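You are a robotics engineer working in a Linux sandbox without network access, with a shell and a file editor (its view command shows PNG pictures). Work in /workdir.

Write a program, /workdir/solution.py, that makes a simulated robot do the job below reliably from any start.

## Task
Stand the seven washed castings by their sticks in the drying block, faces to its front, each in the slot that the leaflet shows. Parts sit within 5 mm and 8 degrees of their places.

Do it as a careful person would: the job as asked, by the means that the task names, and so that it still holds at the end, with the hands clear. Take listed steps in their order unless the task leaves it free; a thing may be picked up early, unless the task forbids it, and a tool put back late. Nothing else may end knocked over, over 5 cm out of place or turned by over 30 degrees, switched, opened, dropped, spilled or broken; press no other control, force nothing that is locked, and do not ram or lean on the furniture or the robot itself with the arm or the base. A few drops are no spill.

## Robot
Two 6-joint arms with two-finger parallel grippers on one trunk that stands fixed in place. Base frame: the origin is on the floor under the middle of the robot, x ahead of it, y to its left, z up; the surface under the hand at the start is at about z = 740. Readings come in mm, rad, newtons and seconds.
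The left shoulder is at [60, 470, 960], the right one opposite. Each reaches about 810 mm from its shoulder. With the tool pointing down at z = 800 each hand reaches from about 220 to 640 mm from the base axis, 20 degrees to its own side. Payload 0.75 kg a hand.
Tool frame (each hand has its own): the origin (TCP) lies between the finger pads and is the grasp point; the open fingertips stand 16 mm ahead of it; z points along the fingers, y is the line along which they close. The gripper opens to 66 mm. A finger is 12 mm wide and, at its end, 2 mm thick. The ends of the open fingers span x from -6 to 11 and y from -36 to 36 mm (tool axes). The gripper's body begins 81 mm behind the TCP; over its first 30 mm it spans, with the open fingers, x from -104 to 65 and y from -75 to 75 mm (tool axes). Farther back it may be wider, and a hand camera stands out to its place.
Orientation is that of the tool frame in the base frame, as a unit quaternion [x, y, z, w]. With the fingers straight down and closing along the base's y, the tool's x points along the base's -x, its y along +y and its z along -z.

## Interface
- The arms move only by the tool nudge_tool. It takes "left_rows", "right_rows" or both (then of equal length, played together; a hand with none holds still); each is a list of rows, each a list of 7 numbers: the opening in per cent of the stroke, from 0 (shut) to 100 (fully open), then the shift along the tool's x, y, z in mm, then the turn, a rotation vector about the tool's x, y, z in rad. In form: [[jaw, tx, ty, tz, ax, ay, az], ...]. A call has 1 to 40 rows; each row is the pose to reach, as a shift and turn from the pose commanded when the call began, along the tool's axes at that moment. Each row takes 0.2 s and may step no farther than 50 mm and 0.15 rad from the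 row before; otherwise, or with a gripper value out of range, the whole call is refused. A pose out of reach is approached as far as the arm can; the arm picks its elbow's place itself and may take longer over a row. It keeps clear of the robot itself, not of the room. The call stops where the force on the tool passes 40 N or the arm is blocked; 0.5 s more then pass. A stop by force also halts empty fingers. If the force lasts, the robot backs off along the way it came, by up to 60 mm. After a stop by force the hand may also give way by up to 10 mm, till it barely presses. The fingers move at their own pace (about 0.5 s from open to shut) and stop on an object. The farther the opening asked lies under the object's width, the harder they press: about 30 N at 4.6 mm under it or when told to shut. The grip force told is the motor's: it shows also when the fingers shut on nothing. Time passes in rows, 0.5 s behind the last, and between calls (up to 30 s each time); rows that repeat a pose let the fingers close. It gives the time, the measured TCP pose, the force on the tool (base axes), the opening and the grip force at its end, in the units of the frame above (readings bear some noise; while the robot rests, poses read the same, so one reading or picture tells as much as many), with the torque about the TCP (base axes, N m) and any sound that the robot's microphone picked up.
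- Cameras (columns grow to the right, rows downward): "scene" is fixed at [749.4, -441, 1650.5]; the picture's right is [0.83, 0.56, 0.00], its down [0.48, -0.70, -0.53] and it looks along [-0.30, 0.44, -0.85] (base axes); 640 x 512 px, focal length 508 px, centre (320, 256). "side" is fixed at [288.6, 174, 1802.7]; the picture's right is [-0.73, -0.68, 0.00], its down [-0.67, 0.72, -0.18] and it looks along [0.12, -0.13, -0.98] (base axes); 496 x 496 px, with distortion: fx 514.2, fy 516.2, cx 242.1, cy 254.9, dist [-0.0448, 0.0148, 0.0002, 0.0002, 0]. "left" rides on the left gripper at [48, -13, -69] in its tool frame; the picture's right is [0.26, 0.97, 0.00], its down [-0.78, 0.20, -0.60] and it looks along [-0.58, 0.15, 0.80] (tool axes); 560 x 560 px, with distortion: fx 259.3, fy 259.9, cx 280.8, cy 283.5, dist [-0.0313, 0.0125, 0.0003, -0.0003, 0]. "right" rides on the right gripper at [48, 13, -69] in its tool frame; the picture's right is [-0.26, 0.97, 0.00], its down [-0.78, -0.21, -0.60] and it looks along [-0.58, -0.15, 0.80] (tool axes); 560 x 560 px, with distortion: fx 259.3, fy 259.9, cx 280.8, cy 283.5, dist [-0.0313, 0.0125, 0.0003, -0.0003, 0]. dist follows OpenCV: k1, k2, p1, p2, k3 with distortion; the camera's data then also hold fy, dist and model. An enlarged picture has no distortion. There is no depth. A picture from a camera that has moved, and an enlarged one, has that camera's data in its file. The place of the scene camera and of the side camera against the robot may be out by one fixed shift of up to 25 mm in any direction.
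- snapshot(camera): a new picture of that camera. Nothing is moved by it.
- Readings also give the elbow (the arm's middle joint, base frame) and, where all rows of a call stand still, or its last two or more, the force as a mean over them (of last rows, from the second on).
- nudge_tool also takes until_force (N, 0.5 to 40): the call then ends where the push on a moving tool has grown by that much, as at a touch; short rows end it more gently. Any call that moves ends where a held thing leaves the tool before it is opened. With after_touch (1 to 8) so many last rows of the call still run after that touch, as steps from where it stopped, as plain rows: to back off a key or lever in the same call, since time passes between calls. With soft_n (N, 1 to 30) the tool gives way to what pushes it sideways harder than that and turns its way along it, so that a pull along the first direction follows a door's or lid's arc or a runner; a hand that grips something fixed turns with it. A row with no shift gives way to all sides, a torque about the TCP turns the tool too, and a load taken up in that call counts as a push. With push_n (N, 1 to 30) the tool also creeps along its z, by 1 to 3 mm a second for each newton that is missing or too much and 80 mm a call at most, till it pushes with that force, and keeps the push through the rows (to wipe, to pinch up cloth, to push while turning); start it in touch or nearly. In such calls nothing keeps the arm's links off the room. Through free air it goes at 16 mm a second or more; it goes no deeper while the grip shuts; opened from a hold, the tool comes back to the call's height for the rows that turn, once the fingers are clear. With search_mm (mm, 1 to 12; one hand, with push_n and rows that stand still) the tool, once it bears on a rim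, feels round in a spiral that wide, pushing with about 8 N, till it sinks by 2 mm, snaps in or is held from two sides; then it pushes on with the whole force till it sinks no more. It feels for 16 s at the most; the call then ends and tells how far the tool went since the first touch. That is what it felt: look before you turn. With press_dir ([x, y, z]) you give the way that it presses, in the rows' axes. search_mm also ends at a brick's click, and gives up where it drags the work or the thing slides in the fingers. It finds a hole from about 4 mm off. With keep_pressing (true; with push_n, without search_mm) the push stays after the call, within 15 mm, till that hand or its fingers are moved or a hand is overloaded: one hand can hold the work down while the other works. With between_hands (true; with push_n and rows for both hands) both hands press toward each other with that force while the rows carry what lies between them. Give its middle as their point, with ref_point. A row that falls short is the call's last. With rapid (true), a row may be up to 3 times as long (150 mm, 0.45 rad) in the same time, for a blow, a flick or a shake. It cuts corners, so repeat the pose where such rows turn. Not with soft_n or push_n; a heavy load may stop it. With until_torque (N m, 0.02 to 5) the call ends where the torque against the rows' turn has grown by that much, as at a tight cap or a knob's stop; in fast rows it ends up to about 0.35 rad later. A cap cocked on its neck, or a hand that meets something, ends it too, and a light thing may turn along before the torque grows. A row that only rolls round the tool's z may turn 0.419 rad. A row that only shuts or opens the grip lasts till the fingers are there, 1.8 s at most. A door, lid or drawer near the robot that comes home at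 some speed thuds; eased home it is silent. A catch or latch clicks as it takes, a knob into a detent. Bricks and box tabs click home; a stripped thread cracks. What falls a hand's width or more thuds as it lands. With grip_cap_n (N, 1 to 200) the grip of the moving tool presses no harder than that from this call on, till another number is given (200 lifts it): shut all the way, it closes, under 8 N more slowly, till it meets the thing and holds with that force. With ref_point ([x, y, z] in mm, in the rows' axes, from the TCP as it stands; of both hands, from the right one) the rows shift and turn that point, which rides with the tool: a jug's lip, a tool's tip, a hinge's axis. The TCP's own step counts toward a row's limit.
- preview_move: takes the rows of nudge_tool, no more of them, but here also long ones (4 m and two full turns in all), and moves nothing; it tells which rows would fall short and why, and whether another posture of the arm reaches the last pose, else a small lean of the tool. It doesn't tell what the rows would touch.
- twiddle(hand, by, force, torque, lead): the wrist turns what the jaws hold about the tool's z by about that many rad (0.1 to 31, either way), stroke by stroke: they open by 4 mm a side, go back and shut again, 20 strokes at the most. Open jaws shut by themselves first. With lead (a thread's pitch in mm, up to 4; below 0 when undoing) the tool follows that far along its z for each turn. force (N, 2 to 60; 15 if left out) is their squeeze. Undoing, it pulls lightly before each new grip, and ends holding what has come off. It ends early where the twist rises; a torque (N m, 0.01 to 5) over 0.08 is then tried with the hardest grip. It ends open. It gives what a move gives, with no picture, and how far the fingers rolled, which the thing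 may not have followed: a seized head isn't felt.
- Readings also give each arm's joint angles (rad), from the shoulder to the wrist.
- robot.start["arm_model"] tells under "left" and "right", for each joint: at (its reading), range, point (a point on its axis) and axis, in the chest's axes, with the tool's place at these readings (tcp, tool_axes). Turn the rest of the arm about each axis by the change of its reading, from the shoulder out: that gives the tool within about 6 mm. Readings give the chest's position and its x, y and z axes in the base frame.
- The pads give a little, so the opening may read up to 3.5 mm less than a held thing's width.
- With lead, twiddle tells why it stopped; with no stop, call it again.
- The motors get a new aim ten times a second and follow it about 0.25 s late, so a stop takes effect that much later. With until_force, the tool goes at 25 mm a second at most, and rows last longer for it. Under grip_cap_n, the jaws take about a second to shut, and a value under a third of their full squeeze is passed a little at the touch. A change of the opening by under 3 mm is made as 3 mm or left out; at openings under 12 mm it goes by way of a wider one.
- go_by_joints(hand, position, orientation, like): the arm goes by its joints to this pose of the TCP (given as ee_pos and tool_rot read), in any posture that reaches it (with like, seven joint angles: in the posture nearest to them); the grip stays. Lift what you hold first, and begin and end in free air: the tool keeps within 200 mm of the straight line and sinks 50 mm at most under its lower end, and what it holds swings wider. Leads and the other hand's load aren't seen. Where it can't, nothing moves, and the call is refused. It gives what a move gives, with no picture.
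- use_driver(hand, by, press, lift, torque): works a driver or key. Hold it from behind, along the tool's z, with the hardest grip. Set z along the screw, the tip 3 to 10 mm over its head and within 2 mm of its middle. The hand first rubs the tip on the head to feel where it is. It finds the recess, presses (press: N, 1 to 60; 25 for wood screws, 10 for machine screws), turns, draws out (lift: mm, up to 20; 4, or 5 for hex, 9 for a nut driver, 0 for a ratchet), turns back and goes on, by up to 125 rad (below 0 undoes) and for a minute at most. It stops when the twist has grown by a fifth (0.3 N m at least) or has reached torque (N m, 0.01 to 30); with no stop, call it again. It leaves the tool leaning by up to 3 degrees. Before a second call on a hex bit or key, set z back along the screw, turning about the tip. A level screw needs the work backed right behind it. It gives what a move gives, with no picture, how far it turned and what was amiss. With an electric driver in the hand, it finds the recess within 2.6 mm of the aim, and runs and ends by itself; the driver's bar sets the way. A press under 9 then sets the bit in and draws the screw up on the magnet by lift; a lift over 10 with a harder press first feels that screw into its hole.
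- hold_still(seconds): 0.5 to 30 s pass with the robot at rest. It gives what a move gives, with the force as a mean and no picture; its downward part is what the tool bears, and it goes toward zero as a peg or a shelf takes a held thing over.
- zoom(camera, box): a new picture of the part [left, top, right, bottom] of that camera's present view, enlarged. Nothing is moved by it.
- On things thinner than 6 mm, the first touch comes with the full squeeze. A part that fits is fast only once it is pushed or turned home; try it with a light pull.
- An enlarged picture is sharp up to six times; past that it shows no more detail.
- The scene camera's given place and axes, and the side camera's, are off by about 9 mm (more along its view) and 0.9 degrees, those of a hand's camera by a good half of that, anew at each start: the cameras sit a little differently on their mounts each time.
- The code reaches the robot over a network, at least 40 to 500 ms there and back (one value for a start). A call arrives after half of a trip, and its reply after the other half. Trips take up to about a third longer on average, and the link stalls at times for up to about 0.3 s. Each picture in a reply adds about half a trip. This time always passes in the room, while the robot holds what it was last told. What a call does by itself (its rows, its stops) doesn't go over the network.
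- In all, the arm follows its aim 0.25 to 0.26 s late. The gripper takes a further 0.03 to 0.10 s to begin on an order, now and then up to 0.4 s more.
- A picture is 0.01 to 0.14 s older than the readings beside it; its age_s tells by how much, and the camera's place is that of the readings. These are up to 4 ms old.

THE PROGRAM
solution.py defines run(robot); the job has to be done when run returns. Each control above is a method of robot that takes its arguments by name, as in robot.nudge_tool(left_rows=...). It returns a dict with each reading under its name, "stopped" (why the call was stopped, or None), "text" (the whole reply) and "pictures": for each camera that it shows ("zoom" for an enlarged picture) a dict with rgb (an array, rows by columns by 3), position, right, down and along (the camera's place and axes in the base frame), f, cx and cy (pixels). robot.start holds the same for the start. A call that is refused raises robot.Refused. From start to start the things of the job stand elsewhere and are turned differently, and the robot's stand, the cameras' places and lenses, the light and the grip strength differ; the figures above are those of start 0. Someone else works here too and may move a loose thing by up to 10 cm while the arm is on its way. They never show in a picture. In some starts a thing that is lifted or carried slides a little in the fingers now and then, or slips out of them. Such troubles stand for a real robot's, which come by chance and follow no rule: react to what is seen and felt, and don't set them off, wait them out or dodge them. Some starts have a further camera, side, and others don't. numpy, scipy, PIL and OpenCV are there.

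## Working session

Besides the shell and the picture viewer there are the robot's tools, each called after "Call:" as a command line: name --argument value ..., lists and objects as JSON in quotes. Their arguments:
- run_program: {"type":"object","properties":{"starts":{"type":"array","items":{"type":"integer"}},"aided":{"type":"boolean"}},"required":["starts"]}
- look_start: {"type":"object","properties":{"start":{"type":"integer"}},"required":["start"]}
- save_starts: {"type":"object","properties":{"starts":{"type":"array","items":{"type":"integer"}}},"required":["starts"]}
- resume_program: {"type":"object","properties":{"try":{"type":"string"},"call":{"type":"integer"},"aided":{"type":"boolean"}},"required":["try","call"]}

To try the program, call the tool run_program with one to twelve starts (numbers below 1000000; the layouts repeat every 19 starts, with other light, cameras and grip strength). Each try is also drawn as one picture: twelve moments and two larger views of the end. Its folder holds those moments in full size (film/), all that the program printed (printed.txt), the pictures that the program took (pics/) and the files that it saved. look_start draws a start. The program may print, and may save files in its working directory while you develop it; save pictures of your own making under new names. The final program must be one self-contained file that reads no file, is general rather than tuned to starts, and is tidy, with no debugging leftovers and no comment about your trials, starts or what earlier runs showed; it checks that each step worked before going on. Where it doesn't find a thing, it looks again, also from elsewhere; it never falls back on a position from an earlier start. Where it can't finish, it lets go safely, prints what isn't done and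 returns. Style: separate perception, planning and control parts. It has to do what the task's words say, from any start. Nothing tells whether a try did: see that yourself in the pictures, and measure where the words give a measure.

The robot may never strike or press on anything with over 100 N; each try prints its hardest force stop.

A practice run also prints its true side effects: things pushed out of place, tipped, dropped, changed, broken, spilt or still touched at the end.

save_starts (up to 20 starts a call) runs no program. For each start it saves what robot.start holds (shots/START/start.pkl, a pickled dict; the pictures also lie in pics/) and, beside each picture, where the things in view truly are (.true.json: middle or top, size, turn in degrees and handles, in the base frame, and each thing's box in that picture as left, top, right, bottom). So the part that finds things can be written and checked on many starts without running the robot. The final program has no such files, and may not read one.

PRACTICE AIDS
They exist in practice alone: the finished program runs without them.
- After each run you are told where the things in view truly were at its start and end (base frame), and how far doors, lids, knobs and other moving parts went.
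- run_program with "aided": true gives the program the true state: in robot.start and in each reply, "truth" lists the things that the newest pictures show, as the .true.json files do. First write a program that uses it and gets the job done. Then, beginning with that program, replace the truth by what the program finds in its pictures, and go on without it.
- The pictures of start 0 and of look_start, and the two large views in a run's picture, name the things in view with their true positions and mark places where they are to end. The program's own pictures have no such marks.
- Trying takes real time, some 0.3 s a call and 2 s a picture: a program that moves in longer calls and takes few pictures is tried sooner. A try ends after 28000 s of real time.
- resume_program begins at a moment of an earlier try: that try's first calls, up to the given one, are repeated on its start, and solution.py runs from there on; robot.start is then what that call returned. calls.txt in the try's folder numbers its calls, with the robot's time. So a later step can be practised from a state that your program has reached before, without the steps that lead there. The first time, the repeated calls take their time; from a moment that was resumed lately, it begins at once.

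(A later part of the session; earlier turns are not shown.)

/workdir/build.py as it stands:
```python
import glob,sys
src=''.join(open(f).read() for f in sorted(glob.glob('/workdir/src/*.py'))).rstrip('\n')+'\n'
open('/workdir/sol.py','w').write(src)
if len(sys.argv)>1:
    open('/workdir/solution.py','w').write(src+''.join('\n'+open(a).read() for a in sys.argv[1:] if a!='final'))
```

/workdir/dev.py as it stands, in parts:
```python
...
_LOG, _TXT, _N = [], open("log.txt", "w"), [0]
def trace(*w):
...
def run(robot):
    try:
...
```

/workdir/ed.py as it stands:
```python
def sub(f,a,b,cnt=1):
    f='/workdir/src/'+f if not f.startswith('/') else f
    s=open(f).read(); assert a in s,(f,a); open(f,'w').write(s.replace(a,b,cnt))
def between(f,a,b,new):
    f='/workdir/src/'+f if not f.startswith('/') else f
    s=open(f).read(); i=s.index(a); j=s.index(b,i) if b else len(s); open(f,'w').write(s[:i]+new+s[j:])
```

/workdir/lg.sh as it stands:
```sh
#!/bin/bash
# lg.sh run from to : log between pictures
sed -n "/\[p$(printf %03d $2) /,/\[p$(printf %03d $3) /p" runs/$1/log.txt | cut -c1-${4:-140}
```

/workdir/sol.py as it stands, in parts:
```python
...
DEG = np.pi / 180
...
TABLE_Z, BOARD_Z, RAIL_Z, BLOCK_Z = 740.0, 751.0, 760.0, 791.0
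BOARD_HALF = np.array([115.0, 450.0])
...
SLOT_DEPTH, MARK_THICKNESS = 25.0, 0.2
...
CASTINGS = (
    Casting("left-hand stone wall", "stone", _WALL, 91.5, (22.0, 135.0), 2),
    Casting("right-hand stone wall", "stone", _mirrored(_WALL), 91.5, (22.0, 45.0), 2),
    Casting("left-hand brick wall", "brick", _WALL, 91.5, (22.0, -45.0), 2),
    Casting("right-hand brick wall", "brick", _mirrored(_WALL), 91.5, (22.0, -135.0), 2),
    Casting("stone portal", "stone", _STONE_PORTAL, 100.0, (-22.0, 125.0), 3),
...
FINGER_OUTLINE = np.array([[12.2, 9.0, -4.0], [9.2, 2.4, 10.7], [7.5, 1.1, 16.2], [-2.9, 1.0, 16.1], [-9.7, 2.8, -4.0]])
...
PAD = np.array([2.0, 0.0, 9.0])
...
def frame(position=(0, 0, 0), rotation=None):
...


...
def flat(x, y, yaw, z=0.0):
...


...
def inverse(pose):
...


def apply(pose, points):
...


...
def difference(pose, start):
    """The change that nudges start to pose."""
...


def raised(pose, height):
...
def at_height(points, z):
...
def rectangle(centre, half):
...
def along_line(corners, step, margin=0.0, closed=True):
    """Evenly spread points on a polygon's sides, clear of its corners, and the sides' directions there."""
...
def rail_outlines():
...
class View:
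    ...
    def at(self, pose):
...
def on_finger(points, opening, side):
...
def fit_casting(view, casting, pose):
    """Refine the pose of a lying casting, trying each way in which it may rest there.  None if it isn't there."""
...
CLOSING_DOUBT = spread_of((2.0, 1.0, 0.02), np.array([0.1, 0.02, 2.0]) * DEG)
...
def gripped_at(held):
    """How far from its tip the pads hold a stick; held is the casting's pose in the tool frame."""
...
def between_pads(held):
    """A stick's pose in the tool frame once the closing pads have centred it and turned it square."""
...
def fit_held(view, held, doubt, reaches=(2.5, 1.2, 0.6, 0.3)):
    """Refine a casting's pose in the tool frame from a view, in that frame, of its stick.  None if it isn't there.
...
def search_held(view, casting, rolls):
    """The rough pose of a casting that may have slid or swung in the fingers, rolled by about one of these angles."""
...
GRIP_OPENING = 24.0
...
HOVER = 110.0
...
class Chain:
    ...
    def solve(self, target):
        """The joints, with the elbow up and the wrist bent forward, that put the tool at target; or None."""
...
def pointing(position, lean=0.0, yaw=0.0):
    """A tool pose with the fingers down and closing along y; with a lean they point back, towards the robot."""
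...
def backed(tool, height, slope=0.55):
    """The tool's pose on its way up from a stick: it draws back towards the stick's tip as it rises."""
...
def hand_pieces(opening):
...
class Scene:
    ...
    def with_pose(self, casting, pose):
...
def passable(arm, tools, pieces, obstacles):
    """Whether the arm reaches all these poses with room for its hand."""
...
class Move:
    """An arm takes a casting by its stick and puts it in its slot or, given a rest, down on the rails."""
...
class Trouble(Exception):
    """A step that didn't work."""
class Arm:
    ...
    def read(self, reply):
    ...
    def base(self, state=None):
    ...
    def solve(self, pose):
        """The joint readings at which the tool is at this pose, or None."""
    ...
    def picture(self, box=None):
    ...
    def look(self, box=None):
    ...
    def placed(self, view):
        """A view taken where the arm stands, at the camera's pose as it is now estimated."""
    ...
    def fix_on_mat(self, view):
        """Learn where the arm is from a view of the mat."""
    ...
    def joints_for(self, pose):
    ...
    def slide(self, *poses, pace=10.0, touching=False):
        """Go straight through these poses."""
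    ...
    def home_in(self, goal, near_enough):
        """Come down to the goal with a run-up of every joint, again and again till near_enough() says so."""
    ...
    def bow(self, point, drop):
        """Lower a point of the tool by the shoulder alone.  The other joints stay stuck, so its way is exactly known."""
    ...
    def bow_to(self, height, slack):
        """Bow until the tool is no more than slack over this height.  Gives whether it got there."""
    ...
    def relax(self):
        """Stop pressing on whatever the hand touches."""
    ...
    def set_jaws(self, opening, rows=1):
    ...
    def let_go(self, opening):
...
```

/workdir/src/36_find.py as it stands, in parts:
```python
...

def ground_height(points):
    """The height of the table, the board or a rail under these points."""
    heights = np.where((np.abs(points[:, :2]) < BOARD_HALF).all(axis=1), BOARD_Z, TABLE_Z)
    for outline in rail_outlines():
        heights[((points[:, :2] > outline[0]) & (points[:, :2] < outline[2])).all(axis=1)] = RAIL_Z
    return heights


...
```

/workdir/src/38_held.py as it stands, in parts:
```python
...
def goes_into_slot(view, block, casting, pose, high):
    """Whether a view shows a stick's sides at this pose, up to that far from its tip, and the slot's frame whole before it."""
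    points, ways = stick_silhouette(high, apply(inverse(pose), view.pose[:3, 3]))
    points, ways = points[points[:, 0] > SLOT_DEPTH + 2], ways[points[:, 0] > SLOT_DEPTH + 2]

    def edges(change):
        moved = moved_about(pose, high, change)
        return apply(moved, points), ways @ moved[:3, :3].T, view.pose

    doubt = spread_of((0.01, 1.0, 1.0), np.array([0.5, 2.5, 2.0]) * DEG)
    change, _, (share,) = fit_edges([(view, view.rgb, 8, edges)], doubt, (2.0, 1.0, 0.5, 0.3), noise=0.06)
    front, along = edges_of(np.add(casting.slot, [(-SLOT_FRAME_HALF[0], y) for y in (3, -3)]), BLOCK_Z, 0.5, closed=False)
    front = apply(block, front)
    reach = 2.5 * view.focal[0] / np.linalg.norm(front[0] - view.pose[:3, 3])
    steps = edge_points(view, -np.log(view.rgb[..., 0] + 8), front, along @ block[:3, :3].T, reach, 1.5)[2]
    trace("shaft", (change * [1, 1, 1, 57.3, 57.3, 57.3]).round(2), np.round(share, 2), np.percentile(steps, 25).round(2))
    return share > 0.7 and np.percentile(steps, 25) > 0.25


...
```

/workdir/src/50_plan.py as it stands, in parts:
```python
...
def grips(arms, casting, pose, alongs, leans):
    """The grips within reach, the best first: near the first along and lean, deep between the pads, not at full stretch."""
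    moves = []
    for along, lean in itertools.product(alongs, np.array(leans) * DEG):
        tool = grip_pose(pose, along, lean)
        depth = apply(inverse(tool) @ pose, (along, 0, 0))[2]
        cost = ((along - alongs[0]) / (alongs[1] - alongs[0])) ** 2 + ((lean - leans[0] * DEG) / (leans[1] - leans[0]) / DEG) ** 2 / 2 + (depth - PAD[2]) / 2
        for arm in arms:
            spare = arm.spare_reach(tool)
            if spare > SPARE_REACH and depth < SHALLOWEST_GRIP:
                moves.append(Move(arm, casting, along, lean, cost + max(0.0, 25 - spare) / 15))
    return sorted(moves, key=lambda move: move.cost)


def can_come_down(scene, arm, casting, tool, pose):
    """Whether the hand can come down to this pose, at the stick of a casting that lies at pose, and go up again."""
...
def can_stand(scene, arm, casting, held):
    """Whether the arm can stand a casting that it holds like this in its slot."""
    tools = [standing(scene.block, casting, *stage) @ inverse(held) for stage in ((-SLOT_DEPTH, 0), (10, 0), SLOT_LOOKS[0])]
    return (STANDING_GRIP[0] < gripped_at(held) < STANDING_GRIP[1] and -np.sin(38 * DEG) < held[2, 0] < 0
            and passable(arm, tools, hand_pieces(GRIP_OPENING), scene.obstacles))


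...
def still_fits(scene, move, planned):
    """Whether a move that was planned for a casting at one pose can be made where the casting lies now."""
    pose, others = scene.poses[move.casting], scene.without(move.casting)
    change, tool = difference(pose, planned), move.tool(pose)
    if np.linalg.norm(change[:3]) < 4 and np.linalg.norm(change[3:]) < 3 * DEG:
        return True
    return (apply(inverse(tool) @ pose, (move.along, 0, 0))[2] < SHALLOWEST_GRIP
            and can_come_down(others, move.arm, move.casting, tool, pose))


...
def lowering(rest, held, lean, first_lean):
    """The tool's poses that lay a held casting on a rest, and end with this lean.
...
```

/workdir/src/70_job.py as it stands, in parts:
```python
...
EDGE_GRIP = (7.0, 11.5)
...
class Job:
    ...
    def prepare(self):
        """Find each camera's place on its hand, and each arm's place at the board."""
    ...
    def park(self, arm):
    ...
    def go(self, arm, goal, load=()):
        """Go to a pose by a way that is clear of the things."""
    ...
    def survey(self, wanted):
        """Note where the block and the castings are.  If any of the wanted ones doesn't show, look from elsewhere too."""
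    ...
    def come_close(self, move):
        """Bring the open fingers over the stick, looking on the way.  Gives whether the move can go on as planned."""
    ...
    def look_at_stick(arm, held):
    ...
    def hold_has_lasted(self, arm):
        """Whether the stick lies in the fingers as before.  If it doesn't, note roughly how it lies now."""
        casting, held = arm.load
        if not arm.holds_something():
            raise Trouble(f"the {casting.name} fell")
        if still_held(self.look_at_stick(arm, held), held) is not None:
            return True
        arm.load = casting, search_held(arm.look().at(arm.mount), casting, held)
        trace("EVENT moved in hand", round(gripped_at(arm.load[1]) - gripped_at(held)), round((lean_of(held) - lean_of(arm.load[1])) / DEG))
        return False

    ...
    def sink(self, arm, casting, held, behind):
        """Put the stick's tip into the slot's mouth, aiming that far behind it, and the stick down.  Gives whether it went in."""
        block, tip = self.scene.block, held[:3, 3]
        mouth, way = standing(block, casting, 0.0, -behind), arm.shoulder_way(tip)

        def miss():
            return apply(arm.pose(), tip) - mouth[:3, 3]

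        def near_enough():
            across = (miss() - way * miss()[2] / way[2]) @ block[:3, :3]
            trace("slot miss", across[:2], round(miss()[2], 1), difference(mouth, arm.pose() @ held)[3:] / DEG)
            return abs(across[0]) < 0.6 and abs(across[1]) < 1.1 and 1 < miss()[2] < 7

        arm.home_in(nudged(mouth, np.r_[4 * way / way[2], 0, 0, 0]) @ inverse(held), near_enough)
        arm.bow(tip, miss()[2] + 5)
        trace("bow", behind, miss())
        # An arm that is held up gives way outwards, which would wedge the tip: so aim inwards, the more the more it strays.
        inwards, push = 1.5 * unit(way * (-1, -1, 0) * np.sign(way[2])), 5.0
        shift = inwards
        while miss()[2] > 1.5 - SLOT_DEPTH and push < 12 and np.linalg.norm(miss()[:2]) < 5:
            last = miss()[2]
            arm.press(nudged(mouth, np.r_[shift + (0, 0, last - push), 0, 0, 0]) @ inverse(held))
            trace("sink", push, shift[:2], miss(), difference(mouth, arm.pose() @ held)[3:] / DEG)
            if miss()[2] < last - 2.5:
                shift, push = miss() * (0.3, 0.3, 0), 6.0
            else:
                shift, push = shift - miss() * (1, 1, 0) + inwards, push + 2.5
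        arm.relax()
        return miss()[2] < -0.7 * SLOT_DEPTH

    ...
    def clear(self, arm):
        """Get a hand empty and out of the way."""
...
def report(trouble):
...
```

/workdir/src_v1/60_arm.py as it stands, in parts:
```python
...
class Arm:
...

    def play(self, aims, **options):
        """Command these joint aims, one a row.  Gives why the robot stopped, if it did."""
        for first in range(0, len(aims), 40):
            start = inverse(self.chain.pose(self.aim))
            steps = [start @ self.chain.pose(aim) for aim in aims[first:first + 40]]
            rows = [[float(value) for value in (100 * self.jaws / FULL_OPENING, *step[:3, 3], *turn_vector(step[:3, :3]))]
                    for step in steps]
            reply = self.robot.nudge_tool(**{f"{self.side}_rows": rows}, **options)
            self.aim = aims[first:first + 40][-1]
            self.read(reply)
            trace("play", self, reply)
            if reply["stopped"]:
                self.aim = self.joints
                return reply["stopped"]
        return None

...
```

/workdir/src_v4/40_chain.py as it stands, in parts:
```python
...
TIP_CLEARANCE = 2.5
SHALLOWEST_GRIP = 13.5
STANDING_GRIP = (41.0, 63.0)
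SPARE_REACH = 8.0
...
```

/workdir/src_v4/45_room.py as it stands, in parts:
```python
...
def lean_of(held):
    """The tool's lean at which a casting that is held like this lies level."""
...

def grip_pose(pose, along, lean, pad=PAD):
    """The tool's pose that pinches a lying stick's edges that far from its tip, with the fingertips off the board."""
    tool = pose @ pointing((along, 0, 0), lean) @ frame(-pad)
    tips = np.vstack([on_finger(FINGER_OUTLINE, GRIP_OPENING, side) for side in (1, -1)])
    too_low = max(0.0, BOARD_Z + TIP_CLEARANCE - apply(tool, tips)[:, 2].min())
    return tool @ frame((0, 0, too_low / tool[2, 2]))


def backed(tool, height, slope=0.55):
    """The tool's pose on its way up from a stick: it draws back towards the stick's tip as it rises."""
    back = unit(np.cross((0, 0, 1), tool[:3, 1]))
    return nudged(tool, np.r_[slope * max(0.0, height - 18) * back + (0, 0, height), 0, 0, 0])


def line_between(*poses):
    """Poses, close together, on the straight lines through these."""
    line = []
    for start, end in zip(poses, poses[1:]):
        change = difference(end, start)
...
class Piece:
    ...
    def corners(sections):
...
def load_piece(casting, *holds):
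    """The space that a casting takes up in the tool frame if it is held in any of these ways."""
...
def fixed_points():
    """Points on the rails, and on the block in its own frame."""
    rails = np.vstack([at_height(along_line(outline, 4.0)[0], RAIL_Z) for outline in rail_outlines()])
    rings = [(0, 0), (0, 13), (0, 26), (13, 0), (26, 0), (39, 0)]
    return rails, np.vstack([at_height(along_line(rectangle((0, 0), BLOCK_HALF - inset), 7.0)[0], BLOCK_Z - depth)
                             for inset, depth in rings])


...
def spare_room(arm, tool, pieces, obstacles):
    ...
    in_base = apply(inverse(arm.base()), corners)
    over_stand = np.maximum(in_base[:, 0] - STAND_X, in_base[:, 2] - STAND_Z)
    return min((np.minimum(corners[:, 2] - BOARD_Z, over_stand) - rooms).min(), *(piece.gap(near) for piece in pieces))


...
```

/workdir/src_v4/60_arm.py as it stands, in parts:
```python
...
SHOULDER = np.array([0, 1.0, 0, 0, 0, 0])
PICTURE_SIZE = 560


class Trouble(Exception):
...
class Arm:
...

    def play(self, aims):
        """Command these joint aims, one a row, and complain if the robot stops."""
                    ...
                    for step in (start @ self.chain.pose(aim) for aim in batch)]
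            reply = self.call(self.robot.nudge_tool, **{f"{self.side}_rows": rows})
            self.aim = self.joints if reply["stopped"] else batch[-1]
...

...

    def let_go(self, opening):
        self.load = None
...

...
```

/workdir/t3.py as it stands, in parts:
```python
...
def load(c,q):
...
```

```bash
cd /workdir && cat > /tmp/e.py <<'E'
from ed import *
sub('70_job.py','search_held(arm.look().at(arm.mount), casting, held)','search_held(arm.look().at(arm.mount), casting, np.array([-12, 0, 12]) * DEG)')
E
PYTHONPATH=. python /tmp/e.py
cat > exp3.py <<'E'


import random
NAMES = ["washed left-hand stone wall", "washed right-hand stone wall", "washed left-hand brick wall", "washed right-hand brick wall", "washed stone portal", "washed brick portal", "washed bridge face"]
class Spy:
    def __init__(s, robot): s.r = robot; s.truth = {}; s.cap = None
    def __getattr__(s, n): return getattr(s.r, n)
    def note(s, r):
        t = r.get("truth"); t = t.get("things", t) if isinstance(t, dict) else t
        s.truth = {x["name"]: x for x in t or []}; return r
    def snapshot(s, **k): return s.note(s.r.snapshot(**k))
    def zoom(s, **k): return s.note(s.r.zoom(**k))
    def nudge_tool(s, **k):
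        if s.cap is not None: k["grip_cap_n"] = s.cap; s.cap = None
        return s.r.nudge_tool(**k)

def trial(job, spy, arm, k, off, method):
    casting = CASTINGS[k]; move = Move(arm, casting, 50, 25 * DEG, 0.0)
    pose = job.scene.poses[casting]
    arm.slide(backed(move.tool(pose), 14), pace=10)
    view = arm.look(); arm.fix_on_mat(view); pose = fit_casting(arm.placed(view), casting, pose)
    job.scene = job.scene.with_pose(casting, pose)
    goal = move.tool(pose) @ frame((0, off, 0))
    def near_enough():
        miss = difference(goal @ frame(PAD), arm.pose() @ frame(PAD))
        return abs(miss[0]) < 3 and abs(miss[1]) < 2 and -4.5 < miss[2] < 1.2
    arm.slide(raised(goal, 3), pace=6)
    arm.home_in(raised(goal, 1), near_enough); arm.bow_to(goal[2, 3], 1.2)
    real = (inverse(move.tool(pose)) @ arm.pose())[1, 3]
    if method == "fast": arm.set_jaws(0, 3)
    elif method == "cap":
        spy.cap = 4; arm.set_jaws(0, 5); o1 = arm.opening; spy.cap = 200; arm.set_jaws(0, 2)
    elif method == "step":
        for o in (20, 17, 14, 11): arm.set_jaws(o, 1)
        arm.set_jaws(0, 2)
    tool = arm.pose(); held = between_pads(inverse(tool) @ pose)
    fit_held(job.look_at_stick(arm, held), held, CLOSING_DOUBT); t1 = spy.truth.get(NAMES[k], {}); o = arm.opening
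    arm.slide(raised(tool, 12), pace=6)
    fit_held(job.look_at_stick(arm, held), held, CLOSING_DOUBT); t2 = spy.truth.get(NAMES[k], {})
    trace("TRIAL", _N[0], k, arm.side, method, round(real, 1), "y", round(pose[1, 3]), "o", o, arm.opening, "tilt", t1.get("tilt"), t1.get("foot_top_z"), t2.get("tilt"), t2.get("foot_top_z"))
    arm.slide(raised(move.tool(pose), 3), pace=6, touching=True); arm.bow_to(move.tool(pose)[2, 3] - .3, 1.0); arm.relax(); arm.let_go(GRIP_OPENING)

def _run(robot):
    spy = Spy(robot); job = Job(spy); job.prepare(); job.survey(CASTINGS)
    for arm, k in ((job.arms[0], 2), (job.arms[1], 3)):
        move = Move(arm, CASTINGS[k], 50, 25 * DEG, 0.0); job.come_close(move)
        for off in (0, 4, -4, 2, -2):
            for method in ("fast", "cap", "step"):
                trial(job, spy, arm, k, off, method)
        arm.slide(backed(arm.pose(), HOVER), pace=15); job.park(arm)
E
python build.py dev.py exp3.py
```

```text
(no output)
```

Call:
run_program --starts '[105]' --aided true

```text
start 105: the program crashed; ended at 354 s after 274 calls; force stops 0; side effects: none; picture: runs/019_start105/film.png
truly, at the start (base frame, mm): drying block middle [443.0, 45.0, 771.0], turned -90.0 degrees; washed stone portal middle [379.0, 440.0, 764.0], turned -90.0 degrees; washed brick portal middle [376.0, 310.0, 764.0], turned -90.0 degrees; washed bridge face middle [376.0, -232.0, 764.0], turned -90.0 degrees; washed left-hand stone wall middle [327.0, -37.0, 764.0], turned -90.0 degrees; washed right-hand stone wall middle [383.0, -363.0, 764.0], turned -90.0 degrees; washed left-hand brick wall middle [327.0, 173.0, 764.0], turned -90.0 degrees; washed right-hand brick wall middle [327.0, 62.0, 764.0], turned -90.0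 degrees; long work board middle [375.0, 45.0, 750.0], turned -90.0 degrees
truly, at the end (base frame, mm): drying block middle [443.0, 45.0, 771.0], turned -90.0 degrees; washed stone portal middle [379.0, 440.0, 764.0], turned -90.0 degrees; washed brick portal middle [376.0, 310.0, 764.0], turned -90.0 degrees; washed bridge face middle [376.0, -232.0, 764.0], turned -90.0 degrees; washed left-hand stone wall middle [327.0, -37.0, 764.0], turned -90.0 degrees; washed right-hand stone wall middle [383.0, -363.0, 764.0], turned -90.0 degrees; washed left-hand brick wall middle [299.0, 166.0, 763.0], turned -85.0 degrees; washed right-hand brick wall middle [327.0, 62.0, 764.0], turned -90.0 degrees; yellow plug middle [341.0, 658.0, 746.0], turned -91.0 degrees; red plug middle [293.0, 675.0, 746.0], turned -91.0 degrees; blue plug middle [341.0, 692.0, 746.0], turned -91.0 degrees; long work board middle [375.0, 45.0, 750.0], turned -90.0 degrees; red lead middle [571.0, 674.0, 742.0]; yellow lead middle [619.0, 657.0, 742.0]; white lead middle [571.0, 708.0, 742.0]
Traceback (most recent call last):
  File "solution.py", line 2052, in run
    _run(robot)
    ~~~~^^^^^^^
  File "solution.py", line 2102, in _run
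    move = Move(arm, CASTINGS[k], 50, 25 * DEG, 0.0); job.come_close(move)
                                                      ~~~~~~~~~~~~~~^^^^^^
  File "solution.py", line 1748, in come_close
    self.go(arm, backed(move.tool(pose), HOVER))
    ~~~~~~~^^^^^^^^^^^^^^^^^^^^^^^^^^^^^^^^^^^^^
  File "solution.py", line 1709, in go
    raise Trouble(f"the {arm.side} arm finds no clear way")
<run_path>.Trouble: the right arm finds no clear way
```

```bash
cd /workdir && grep -E "^(TRIAL|held)" runs/019_start105/log.txt | awk '/^held/{h=h" "$0} /^TRIAL/{print $0; h=""}' | cut -c1-150; grep -E "^held" runs/019_start105/log.txt | awk 'NR%2==1' | cut -c1-90
```

```text
TRIAL 23 2 left fast -2.2 y 125 o 8.9 8.9 tilt 8 [756.0, 775.0] 8 [768.0, 787.0]
TRIAL 26 2 left cap 0.7 y 125 o 8.9 8.9 tilt 0 [760.0, 769.0] 1 [770.0, 781.0]
TRIAL 29 2 left step -0.1 y 123 o 8.9 8.9 tilt 0 [760.0, 769.0] 0 [772.0, 782.0]
TRIAL 32 2 left fast 4.2 y 124 o 8.9 8.9 tilt 2 [759.0, 773.0] 2 [771.0, 784.0]
TRIAL 35 2 left cap 4.8 y 125 o 8.9 8.9 tilt 1 [760.0, 770.0] 1 [772.0, 782.0]
TRIAL 38 2 left step 3.9 y 125 o 8.9 8.9 tilt 1 [760.0, 769.0] 1 [772.0, 782.0]
TRIAL 41 2 left fast -4.5 y 123 o 8.9 8.9 tilt 19 [751.0, 782.0] 19 [762.0, 793.0]
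TRIAL 44 2 left cap -3.4 y 123 o 8.9 8.9 tilt 2 [759.0, 771.0] 1 [773.0, 784.0]
TRIAL 47 2 left step -5.0 y 120 o 8.9 8.9 tilt 4 [758.0, 772.0] 4 [770.0, 783.0]
TRIAL 50 2 left fast 1.9 y 121 o 8.9 8.9 tilt 3 [757.0, 771.0] 3 [769.0, 782.0]
TRIAL 53 2 left cap 2.8 y 119 o 8.9 8.9 tilt 2 [757.0, 770.0] 3 [767.0, 783.0]
TRIAL 56 2 left step 1.6 y 117 o 8.9 8.9 tilt 3 [756.0, 772.0] 3 [767.0, 783.0]
TRIAL 59 2 left fast -1.7 y 116 o 8.9 8.9 tilt 7 [753.0, 777.0] 7 [763.0, 786.0]
TRIAL 62 2 left cap -1.4 y 114 o 8.9 8.9 tilt 6 [753.0, 774.0] 6 [766.0, 785.0]
TRIAL 65 2 left step -1.6 y 114 o 8.9 8.9 tilt 14 [747.0, 779.0] 14 [759.0, 791.0]
held [-0.24  0.24 -0.   -0.01 -0.    0.59 -0.35] [0.97 0.72]
held [-0.83 -0.07 -0.   -0.   -0.    0.85 -0.19] [0.97 0.9 ]
held [-0.43 -0.04 -0.   -0.01 -0.    1.34 -0.18] [1.   0.83]
held [-0.98  0.26 -0.   -0.01 -0.    0.43 -0.07] [1.   0.95]
held [-1.04 -0.03 -0.   -0.   -0.   -0.32 -0.16] [0.97 0.79]
held [-0.7  -0.07 -0.   -0.   -0.    1.45 -0.19] [0.91 0.85]
held [-0.4   1.34 -0.   -0.   -0.    1.37 -0.28] [0.64 0.9 ]
held [-0.42 -0.04 -0.   -0.01 -0.    0.84 -0.31] [0.89 0.92]
held [-0.42 -0.05 -0.   -0.01  0.    0.6  -0.32] [0.81 0.92]
held [ 2.75 -0.68 -0.    0.   -0.   -0.21 -0.31] [0.97 0.8 ]
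held [ 1.06 -0.29 -0.   -0.01  0.    0.18 -0.24] [0.88 0.95]
held [-0.21 -0.2  -0.   -0.01  0.    0.7  -0.21] [0.86 0.88]
held [-1.29  0.14 -0.   -0.01  0.    0.44 -0.17] [0.95 0.82]
held [-0.12 -0.12 -0.   -0.01  0.    2.23 -0.27] [0.82 0.88]
held [-1.16 -0.07 -0.   -0.    0.    1.43 -0.17] [0.88 1.  ]
```

```bash
cd /workdir && ./lg.sh 019_start105 25 26 120; ./lg.sh 019_start105 43 44 120 | tail -4; grep -E "^fit casting" runs/019_start105/log.txt | cut -c1-70; python - <<'E'
import pickle
L=pickle.load(open('runs/019_start105/log.pkl','rb'))
last=None
for e in L:
    if e[0]=='play' and e[1]=='left':
        r=e[2]; s=(r['left_opening'],r['left_finger_force'])
        if 100<r['t']<135: print(r['t'],s,end='; ')
E
```

```text
  [p025 left f=748 tcp [-56.9 124.2 769.7]]
held [-0.83 -0.07 -0.   -0.   -0.    0.85 -0.19] [0.97 0.9 ]
  t=94.6 left tcp [-58.8 125.2 780.5] o 8.9 F [0.3, -0.7, -3.4] e [ 1 48  1 -2  1 -5]  
      miss [ 1  6 -4 -1 10  0] turn [  0 -17   0  -1  18   5]
  [p026 left f=748 tcp [-58.5 125.3 780.5]]
held [-0.42 -0.04 -0.   -0.01 -0.    0.84 -0.31] [0.89 0.92]
  t=205.0 left tcp [-69.7 121.7 783.6] o 8.9 F [2.3, -2.3, -3.1] e [-1 43 -1 -3  2  0]  
      miss [ 0 -3 -2 -6 10  6] turn [  1 -23   1  -3  20   9]
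  [p044 left f=746 tcp [-69.2 121.8 783.8]]
fit casting [-112.4  125.   761. ] [-0.   0.  -0.2] [array([0.95, 0.83
fit casting [-112.6  124.9  761. ] [-0.   0.  -0.2] [array([0.64, 0.64
fit casting [-112.6  125.   761. ] [-0.   0.  -0.2] [array([0.71, 0.65
fit casting [-115.   124.7  761. ] [-0.   0.  -0.1] [array([0.77, 0.59
fit casting [-117.   122.7  761. ] [0.  0.  0.4] [array([0.77, 0.55])]
fit casting [-121.5  124.4  761. ] [0. 0. 1.] [array([0.9 , 0.52])]
fit casting [-121.8  125.3  761. ] [-0.   0.   1.1] [array([0.71, 0.54
fit casting [-125.   124.7  761. ] [0.  0.  1.1] [array([0.9 , 0.53])]
fit casting [-128.   123.1  761. ] [-0.   0.   1.9] [array([0.64, 0.54
fit casting [-127.8  122.6  761. ] [0.  0.  2.2] [array([0.71, 0.52])]
fit casting [-128.7  120.3  764.2] [-0.7  2.5  2.8] [array([0.71, 0.68
fit casting [-133.9  120.8  765.3] [-0.3  1.8  2.4] [array([0.83, 0.55
fit casting [-131.7  118.7  765.4] [-1.6  4.3  2.2] [array([0.71, 0.71
fit casting [-130.5  117.4  765.1] [-2.1  4.4  2. ] [array([0.77, 0.79
fit casting [-134.   116.5  765.1] [-2.5  4.1  2.4] [array([0.45, 0.78
fit casting [-136.   114.2  765.4] [-2.1  4.4  3.1] [array([0.38, 0.66
fit casting [-140.1  114.4  765.7] [-13.8   4.    3.8] [array([0.94, 0
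101.5 (24.1, 0.0); 104.0 (24.1, 0.0); 105.2 (24.1, 0.0); 107.0 (24.1, 0.0); 108.0 (24.1, 0.1); 109.2 (20.1, 0.0); 110.5 (17.2, 0.1); 111.8 (13.9, 0.0); 113.1 (10.9, 0.0); 114.3 (8.9, 25.2); 116.3 (8.9, 25.1); 118.3 (8.9, 25.6); 119.3 (8.9, 25.0); 120.3 (8.9, 24.4); 121.5 (24.1, 0.1); 123.2 (24.1, 0.1); 125.6 (24.1, 0.1); 126.8 (24.1, 0.0); 128.6 (24.1, 0.0); 130.0 (8.9, 25.0); 131.9 (8.9, 24.5); 133.9 (8.9, 24.4); 134.9 (8.9, 25.0); 
```

```bash
cd /workdir && python - <<'E'
import pickle
L=pickle.load(open('runs/019_start105/log.pkl','rb'))
last=None
for e in L:
    if e[0]=='play' and e[1]=='left':
        r=e[2]; s=(r['left_opening'],r['left_finger_force'])
        if 1<r['left_finger_force']<20 or (last and 1<last<20): print(r['t'],s,end='; ')
        last=r['left_finger_force']
E
cat > /tmp/e.py <<'E'
from ed import *
sub('60_arm.py','def play(self, aims):','def play(self, aims, **options):')
sub('60_arm.py','**{f"{self.side}_rows": rows})','**{f"{self.side}_rows": rows}, **options)')
sub('60_arm.py','''    def let_go(self''','''    def pinch(self):
        """Shut the fingers gently, since a knock would roll a stick between them, and only then firmly."""
        self.jaws = 0
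        self.play([self.aim] * 5, grip_cap_n=GENTLE_GRIP)
        self.play([self.aim] * 2, grip_cap_n=FULL_GRIP)

    def let_go(self''')
sub('60_arm.py','PICTURE_SIZE = 560\n','PICTURE_SIZE = 560\nGENTLE_GRIP, FULL_GRIP = 4.0, 200.0\n')
sub('70_job.py','arm.set_jaws(0, 3)','arm.pinch()')
sub('38_held.py','share > 0.7 and np.perc','share > 0.45 and np.perc')
sub('70_job.py','while miss()[2] > 1.5 - SLOT_DEPTH and push < 12 and np.linalg.norm(miss()[:2]) < 5:','while miss()[2] > 1.5 - SLOT_DEPTH and push < 12 and np.linalg.norm(miss()[:2]) < 5 and arm.opening > EDGE_GRIP[0]:')
E
PYTHONPATH=. python /tmp/e.py
```

```text
91.4 (9.2, 9.2); 92.4 (8.9, 24.9); 147.8 (9.2, 8.9); 148.8 (8.9, 25.2); 202.1 (9.2, 9.3); 203.1 (8.9, 25.0); 258.9 (9.6, 4.6); 259.9 (8.9, 24.5); 314.8 (9.2, 8.9); 315.8 (8.9, 25.4); 
```

```bash
cd /workdir && sed -n '1,/^def trial/p' exp3.py | head -n -1 > spy.py && cat > exp4.py <<'E'


_take, _lay = Job.take, Job.lay_down
_count = {}
def take(self, move):
    _take(self, move)
    arm, k = move.arm, CASTINGS.index(move.casting)
    _count[k] = _count.get(k, 0) + 1
    if _count[k] > (2 if k > 3 else 1): return
    home = arm.pose()
    lean = (25, -20, 10, -35)[(k + 2 * _count[k]) % 4] * DEG
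    spot = pointing(home[:3, 3] + (-10, 0, 25), lean)
    if arm.solve(spot) is None or not passable(arm, [spot], hand_pieces(GRIP_OPENING), self.scene.obstacles): spot = raised(home, 15)
    arm.slide(spot, pace=15)
    up = arm.aim + (arm.joints_for(raised(spot, 30)) - arm.joints_for(spot)) if arm.solve(raised(spot, 30)) is not None else arm.aim
    aim = arm.aim
    arm.play([aim, aim, up, up, aim, aim, up, up, aim, aim], grip_cap_n=1)
    trace("INDUCED", k, round(lean / DEG), arm.opening)
    arm.play([aim] * 2, grip_cap_n=200)
    arm.slide(raised(home, 15), pace=15)
def lay_down(self, arm, rest=None):
    casting = arm.load[0]
    _lay(self, arm, rest)
    arm.picture(); t = arm.robot.truth.get(NAMES[CASTINGS.index(casting)], {})
    want = apply(inverse(arm.base()) @ self.scene.poses[casting], (max(x for x, y in casting.outline) / 2, 0, 3))
    trace("LAID", _N[0], CASTINGS.index(casting), want.round(), t.get("centre"), t.get("yaw"), t.get("tilt"), t.get("foot_top_z"))
Job.take, Job.lay_down = take, lay_down
def _run(robot): Job(Spy(robot)).run()
E
python build.py dev.py spy.py exp4.py && python lint.py
```

```text
unused: ['_time', 'random', 'END_ON']
```

Call:
run_program --starts '[4]' --aided true

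```text
start 4: the program ran to its end; ended at 722 s after 361 calls; force stops 0; side effects: none; picture: runs/020_start4/film.png
truly, at the start (base frame, mm): drying block middle [443.0, -5.0, 771.0], turned -90.0 degrees; washed stone portal middle [379.0, 390.0, 764.0], turned -90.0 degrees; washed brick portal middle [376.0, 260.0, 764.0], turned -90.0 degrees; washed bridge face middle [376.0, -282.0, 764.0], turned -90.0 degrees; washed left-hand stone wall middle [327.0, -87.0, 764.0], turned -90.0 degrees; washed right-hand stone wall middle [383.0, -413.0, 764.0], turned -90.0 degrees; washed left-hand brick wall middle [327.0, 123.0, 764.0], turned -90.0 degrees; washed right-hand brick wall middle [327.0, 12.0, 764.0], turned -90.0 degrees; long work board middle [375.0, -5.0, 750.0], turned -90.0 degrees
truly, at the end (base frame, mm): drying block middle [443.0, -5.0, 771.0], turned -90.0 degrees; washed stone portal middle [416.0, 120.0, 827.0], turned -90.0 degrees; washed brick portal middle [417.0, 7.0, 824.0], turned -90.0 degrees; washed bridge face middle [417.0, -123.0, 824.0], turned -90.0 degrees; washed left-hand stone wall middle [460.0, 131.0, 831.0], turned -90.0 degrees; washed right-hand stone wall middle [460.0, 39.0, 831.0], turned -90.0 degrees; washed left-hand brick wall middle [460.0, -49.0, 831.0], turned -90.0 degrees; washed right-hand brick wall middle [460.0, -142.0, 831.0], turned -90.0 degrees; yellow plug middle [341.0, 608.0, 746.0], turned -91.0 degrees; red plug middle [293.0, 625.0, 746.0], turned -91.0 degrees; blue plug middle [341.0, 642.0, 746.0], turned -91.0 degrees; red lead middle [571.0, 624.0, 742.0]; white lead middle [571.0, 658.0, 742.0]; yellow lead middle [619.0, 607.0, 742.0]; blue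 lead middle [619.0, 641.0, 742.0]; green lead middle [571.0, 692.0, 742.0]
All seven castings stand in their slots.
```

```bash
cd /workdir && grep -E "^(INDUCED|LAID|EVENT|lay down|MOVE|search)" runs/020_start4/log.txt | cut -c1-130; python t16.py 020
```

```text
MOVE 2 left 50 25 None
INDUCED 2 25 9.9
MOVE 3 right 50 21 None
INDUCED 3 -20 9.7
MOVE 0 right 50 10 [-117.   20.]
INDUCED 0 10 9.9
lay down [-117.   20.  761.] 10.202250312151367 [10, 10] [-62.99  19.31 769.86]
LAID 43 0 [338.   1. 764.] [323.0, 16.0, 764.0] -90.0 0 [760.0, 769.0]
MOVE 0 left 50 25 None
MOVE 1 right 50 25 None
INDUCED 1 -35 9.7
MOVE 5 left 50 25 None
INDUCED 5 -35 9.7
MOVE 6 right 50 25 None
INDUCED 6 25 9.7
MOVE 4 left 50 25 None
INDUCED 4 10 9.9
== 020_start4
2l 50/25 S b1.0 p21 o9.0 w-0.16 1.00/0.90 | -0.1 -0.1 -0.0 B-2.1 ok
3r 50/21 S b1.0 p30 o9.0 w-0.08 0.87/0.92 | -0.1 -0.2 -0.1 B-0.3 ok
0r 50/10 R b1.0 p39 o9.0 w-0.05 0.87/0.90 | -0.7 L -0.8
0l 50/25 S b0.9 p46 o9.0 w-0.15 0.95/0.90 | -0.3 -0.4 -0.4 B-2.0 ok
1r 50/25 S b1.0 p55 o9.0 w-0.05 1.00/0.98 | -0.5 -0.4 -0.4 B-0.4 ok
5l 50/25 S b0.7 p64 o9.0 w-0.12 0.85/0.90 | -0.4 -0.4 -0.4 B-3.0 ok
6r 50/25 S b0.5 p73 o9.0 w-0.07 0.94/1.00 | -0.5 -0.1 -0.2 B-4.3 ok
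4l 50/25 S b-0.3 p82 o9.0 w-0.08 0.83/0.90 | -0.4 -0.4 -0.3 B-3.7 ok
```

```bash
cd /workdir && cat > /tmp/e.py <<'E'
from ed import *
sub('36_find.py','''def ground_height(points):
    """The height of the table, the board or a rail under these points."""
    heights = np.where((np.abs(points[:, :2]) < BOARD_HALF).all(axis=1), BOARD_Z, TABLE_Z)
''','''def floor_height(points):
    """The height of the table or the board under these points."""
    return np.where((np.abs(points[:, :2]) < BOARD_HALF).all(axis=1), BOARD_Z, TABLE_Z)


def ground_height(points):
    """The height of the table, the board or a rail under these points."""
    heights = floor_height(points)
''')
between('40_chain.py','def grip_pose(','def backed(','''def grip_pose(pose, along, lean, pad=PAD):
    """The tool's pose that pinches a lying stick's edges that far from its tip.

    The fingertips stay off the board, unless the stick lies too low for that.
    """
    tool = pose @ pointing((along, 0, 0), lean) @ frame(-pad)
    tips = apply(tool, np.vstack([on_finger(FINGER_OUTLINE, GRIP_OPENING, side) for side in (1, -1)]))
    floor = floor_height(tips).max()
    lowest = np.clip(apply(pose, (along, 0, 0))[2] - 3.5, floor, floor + TIP_CLEARANCE)
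    return tool @ frame((0, 0, max(0.0, lowest - tips[:, 2].min()) / tool[2, 2]))


def grip_depth(held):
    """How far out towards the fingertips a stick is held."""
    return apply(held, (gripped_at(held), 0, 0))[2]


''')
sub('40_chain.py','SHALLOWEST_GRIP = 13.5\n','FIRM_GRIP, SHALLOWEST_GRIP = 13.5, 15.7\n')
sub('45_room.py','''    """Points on the rails, and on the block in its own frame."""
    rails = np.vstack([at_height(along_line(outline, 4.0)[0], RAIL_Z) for outline in rail_outlines()])
''','''    """Points on the rails and the board's rim, and on the block in its own frame."""
    rails = np.vstack([at_height(along_line(rectangle((0, 0), BOARD_HALF), 8.0)[0], BOARD_Z - 1),
                       *(at_height(along_line(outline, 4.0)[0], RAIL_Z) for outline in rail_outlines())])
''')
sub('45_room.py','np.minimum(corners[:, 2] - BOARD_Z, over_stand)','np.minimum(corners[:, 2] + 1 - floor_height(corners), over_stand)')
sub('50_plan.py','''    return (STANDING_GRIP[0] < gripped_at(held) < STANDING_GRIP[1] and -np.sin(38 * DEG) < held[2, 0] < 0
''','''    return (STANDING_GRIP[0] < gripped_at(held) < STANDING_GRIP[1] and 0 < lean_of(held) < 38 * DEG and grip_depth(held) < FIRM_GRIP
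''')
sub('50_plan.py','depth = apply(inverse(tool) @ pose, (along, 0, 0))[2]','depth = grip_depth(inverse(tool) @ pose)')
sub('50_plan.py',' + (depth - PAD[2]) / 2\n',' + (depth - PAD[2]) / 2\n        cost += (depth > FIRM_GRIP) * (4 + abs(lean) / (3 * DEG))\n')
sub('50_plan.py','''    return (apply(inverse(tool) @ pose, (move.along, 0, 0))[2] < SHALLOWEST_GRIP
            and can_come_down(others, move.arm, move.casting, tool, pose))''','''    return grip_depth(inverse(tool) @ pose) < SHALLOWEST_GRIP and can_come_down(others, move.arm, move.casting, tool, pose)''')
between('70_job.py','    def take(','        arm.pinch()','''    def take(self, move):
        """Pinch the stick and lift the casting."""
        arm, casting, pose = move.arm, move.casting, self.scene.poses[move.casting]
        lies_low = grip_depth(inverse(move.tool(pose)) @ pose) > FIRM_GRIP
        goal = raised(move.tool(pose), 2 * lies_low)

        def near_enough():
            miss = difference(goal @ frame(PAD), arm.pose() @ frame(PAD))
            trace("pick miss", miss[:3], miss[3:] / DEG)
            return abs(miss[0]) < 3 and abs(miss[1]) < 2 and -4.5 < miss[2] < 1.2

        arm.slide(raised(goal, 3), pace=6)
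        if not (arm.home_in(raised(goal, 1), near_enough) and arm.bow_to(goal[2, 3], 1.2)):
            raise Trouble(f"the fingers don't get down to the {casting.name}'s stick")
        if lies_low:
            arm.bow(np.zeros(3), arm.pose()[2, 3] - goal[2, 3] + 5)
''')
E
PYTHONPATH=. python /tmp/e.py && cat > exp5.py <<'E'


def truth(arm, k, tag):
    arm.picture(); t = arm.robot.truth.get(NAMES[k], {})
    c = t.get("centre") and apply(arm.base(), t["centre"]).round()
    trace("TRUTH", _N[0], k, tag, "o", arm.opening, c, t.get("yaw"), t.get("tilt"), t.get("foot_top_z"))

def put(job, arm, rest, way):
    casting, held = arm.load
    job.go(arm, backed(way[0], max(40.0, HOVER + way[-1][2, 3] - way[0][2, 3]), 0.3), [load_piece(casting, held)])
    arm.slide(raised(way[0], 30), pace=12)
    truth(arm, CASTINGS.index(casting), "top")
    arm.slide(*(raised(tool, 3) for tool in way), pace=6, touching=True)
    arm.bow_to(way[-1][2, 3] - 0.3, 1.0); arm.relax()
    truth(arm, CASTINGS.index(casting), "down")
    arm.let_go(GRIP_OPENING); job.scene = job.scene.with_pose(casting, rest)
    arm.slide(backed(way[-1], 18), backed(way[-1], HOVER), pace=15)
    truth(arm, CASTINGS.index(casting), "laid")

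def _run(robot):
    job = Job(Spy(robot)); job.prepare(); job.survey(CASTINGS); L, R = job.arms
    for arm, k, lean in ((R, 6, -40), (L, 5, -40), (L, 2, -30)):
        try:
            c = CASTINGS[k]; move = Move(arm, c, 36, lean * DEG, 0.0); truth(arm, k, "before")
            job.come_close(move); rest = job.scene.poses[c]; job.take(move); job.hold_has_lasted(arm)
            arm.slide(raised(arm.pose(), 30), pace=15)
            put(job, arm, rest, lowering(rest, arm.load[1], 25 * DEG, 25 * DEG))
        except Trouble as t:
            report(t); job.clear(arm)
        job.park(arm)
    job.survey(CASTINGS)
    for arm, k, y, leans in ((L, 2, 195, (0, 10, -15)), (R, 1, -185, (0, -10, 20))):
        c = CASTINGS[k]; move = Move(arm, c, 50, 0.0, 0.0)
        try:
            job.come_close(move); job.take(move)
            for lean in leans:
                rest = flat(-108, y, 0, BOARD_Z + 1 + 5 * (arm.load and grip_depth(arm.load[1]) < 12))
                put(job, arm, flat(-108, y, 0, BOARD_Z + 1), lowering(rest, arm.load[1], lean_of(arm.load[1]), lean_of(arm.load[1])))
                move = Move(arm, c, 50, lean * DEG, 0.0)
                job.come_close(move); job.take(move); truth(arm, k, f"flat {lean}"); trace("TRUTH hold", job.hold_has_lasted(arm), grip_depth(arm.load[1]))
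            job.lay_down(arm); truth(arm, k, "rails")
        except Trouble as t:
            report(t); job.clear(arm)
        job.park(arm)
E
python build.py dev.py spy.py exp5.py && python lint.py
```

```text
Traceback (most recent call last):
  File "/tmp/e.py", line 14, in <module>
    between('40_chain.py','def grip_pose(','def backed(','''def grip_pose(pose, along, lean, pad=PAD):
    ~~~~~~~^^^^^^^^^^^^^^^^^^^^^^^^^^^^^^^^^^^^^^^^^^^^^^^^^^^^^^^^^^^^^^^^^^^^^^^^^^^^^^^^^^^^^^^^^^^
  File "/workdir/ed.py", line 6, in between
    s=open(f).read(); i=s.index(a); j=s.index(b,i) if b else len(s); open(f,'w').write(s[:i]+new+s[j:])
                        ~~~~~~~^^^
ValueError: substring not found
Traceback (most recent call last):
  File "/workdir/build.py", line 5, in <module>
    open('/workdir/solution.py','w').write(src+''.join('\n'+open(a).read() for a in sys.argv[1:] if a!='final'))
                                               ~~~~~~~^^^^^^^^^^^^^^^^^^^^^^^^^^^^^^^^^^^^^^^^^^^^^^^^^^^^^^^^^
  File "/workdir/build.py", line 5, in <genexpr>
    open('/workdir/solution.py','w').write(src+''.join('\n'+open(a).read() for a in sys.argv[1:] if a!='final'))
                                                            ~~~~^^^
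FileNotFoundError: [Errno 2] No such file or directory: 'exp5.py'
```

```bash
cd /workdir && grep -n "def grip_pose\|^SHALLOWEST\|def fixed_points\|def can_stand" src/*.py && python - <<'E'
s=open('/tmp/e.py').read()
i=s.index("sub('36_find.py'"); j=s.index("between('40_chain.py'")
s=s[:i]+s[j:].replace("between('40_chain.py','def grip_pose(","between('45_room.py','def grip_pose(")
open('/tmp/e.py','w').write(s)
E
PYTHONPATH=. python /tmp/e.py; cat > exp5.py <<'E'


def truth(arm, k, tag):
    arm.picture(); t = arm.robot.truth.get(NAMES[k], {})
    c = t.get("centre") and apply(arm.base(), t["centre"]).round()
    trace("TRUTH", _N[0], k, tag, "o", arm.opening, c, t.get("yaw"), t.get("tilt"), t.get("foot_top_z"))

def put(job, arm, rest, way):
    casting, held = arm.load
    job.go(arm, backed(way[0], max(40.0, HOVER + way[-1][2, 3] - way[0][2, 3]), 0.3), [load_piece(casting, held)])
    arm.slide(raised(way[0], 30), pace=12)
    truth(arm, CASTINGS.index(casting), "top")
    arm.slide(*(raised(tool, 3) for tool in way), pace=6, touching=True)
    arm.bow_to(way[-1][2, 3] - 0.3, 1.0); arm.relax()
    truth(arm, CASTINGS.index(casting), "down")
    arm.let_go(GRIP_OPENING); job.scene = job.scene.with_pose(casting, rest)
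    arm.slide(backed(way[-1], 18), backed(way[-1], HOVER), pace=15)
    truth(arm, CASTINGS.index(casting), "laid")

def _run(robot):
    job = Job(Spy(robot)); job.prepare(); job.survey(CASTINGS); L, R = job.arms
    for arm, k, lean in ((R, 6, -40), (L, 5, -40), (L, 2, -30)):
        try:
            c = CASTINGS[k]; move = Move(arm, c, 36, lean * DEG, 0.0); truth(arm, k, "before")
            job.come_close(move); rest = job.scene.poses[c]; job.take(move); job.hold_has_lasted(arm)
            arm.slide(raised(arm.pose(), 30), pace=15)
            put(job, arm, rest, lowering(rest, arm.load[1], 25 * DEG, 25 * DEG))
        except Trouble as t:
            report(t); job.clear(arm)
        job.park(arm)
    job.survey(CASTINGS)
    for arm, k, y, leans in ((L, 2, 195, (0, 10, -15)), (R, 1, -185, (0, -10, 20))):
        c = CASTINGS[k]; move = Move(arm, c, 50, 0.0, 0.0)
        try:
            job.come_close(move); job.take(move)
            for lean in leans:
                rest = flat(-108, y, 0, BOARD_Z + 1 + 5 * (arm.load and grip_depth(arm.load[1]) < 12))
                put(job, arm, flat(-108, y, 0, BOARD_Z + 1), lowering(rest, arm.load[1], lean_of(arm.load[1]), lean_of(arm.load[1])))
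                move = Move(arm, c, 50, lean * DEG, 0.0)
                job.come_close(move); job.take(move); truth(arm, k, f"flat {lean}"); trace("TRUTH hold", job.hold_has_lasted(arm), grip_depth(arm.load[1]))
            job.lay_down(arm); truth(arm, k, "rails")
        except Trouble as t:
            report(t); job.clear(arm)
        job.park(arm)
E
python build.py dev.py spy.py exp5.py && python lint.py
```

```text
src/40_chain.py:9:SHALLOWEST_GRIP = 13.5
src/45_room.py:13:def grip_pose(pose, along, lean, pad=PAD):
src/45_room.py:71:def fixed_points():
src/50_plan.py:47:def can_stand(scene, arm, casting, held):
unused: ['END_ON', '_time', 'random']
```

Call:
run_program --starts '[4]' --aided true

```text
start 4: the program ran to its end; ended at 487 s after 274 calls; force stops 1, the hardest at 42 N; side effects: none; picture: runs/021_start4/film.png
truly, at the start (base frame, mm): drying block middle [443.0, -5.0, 771.0], turned -90.0 degrees; washed stone portal middle [379.0, 390.0, 764.0], turned -90.0 degrees; washed brick portal middle [376.0, 260.0, 764.0], turned -90.0 degrees; washed bridge face middle [376.0, -282.0, 764.0], turned -90.0 degrees; washed left-hand stone wall middle [327.0, -87.0, 764.0], turned -90.0 degrees; washed right-hand stone wall middle [383.0, -413.0, 764.0], turned -90.0 degrees; washed left-hand brick wall middle [327.0, 123.0, 764.0], turned -90.0 degrees; washed right-hand brick wall middle [327.0, 12.0, 764.0], turned -90.0 degrees; long work board middle [375.0, -5.0, 750.0], turned -90.0 degrees
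truly, at the end (base frame, mm): drying block middle [443.0, -5.0, 771.0], turned -90.0 degrees; washed stone portal middle [379.0, 390.0, 764.0], turned -90.0 degrees; washed brick portal middle [366.0, 258.0, 762.0], turned -90.0 degrees; washed bridge face middle [376.0, -282.0, 764.0], turned -90.0 degrees; washed left-hand stone wall middle [327.0, -87.0, 764.0], turned -90.0 degrees; washed right-hand stone wall middle [385.0, -399.0, 764.0], turned -89.0 degrees; washed left-hand brick wall middle [334.0, 195.0, 761.0], turned -93.0 degrees; washed right-hand brick wall middle [327.0, 12.0, 764.0], turned -90.0 degrees; yellow plug middle [341.0, 608.0, 746.0], turned -91.0 degrees; red plug middle [293.0, 625.0, 746.0], turned -91.0 degrees; blue plug middle [341.0, 642.0, 746.0], turned -91.0 degrees; red lead middle [571.0, 624.0, 742.0]; white lead middle [571.0, 658.0, 742.0]; yellow lead middle [619.0, 607.0, 742.0]; blue lead middle [619.0, 641.0, 742.0]; green lead middle [571.0, 692.0, 742.0]
21 the right arm was stopped: stopped in row 7 (right hand): the fo
35 moved in hand -1 -4
57 the left-hand brick wall isn't where it was
64 replan
76 moved in hand 1 -2
```

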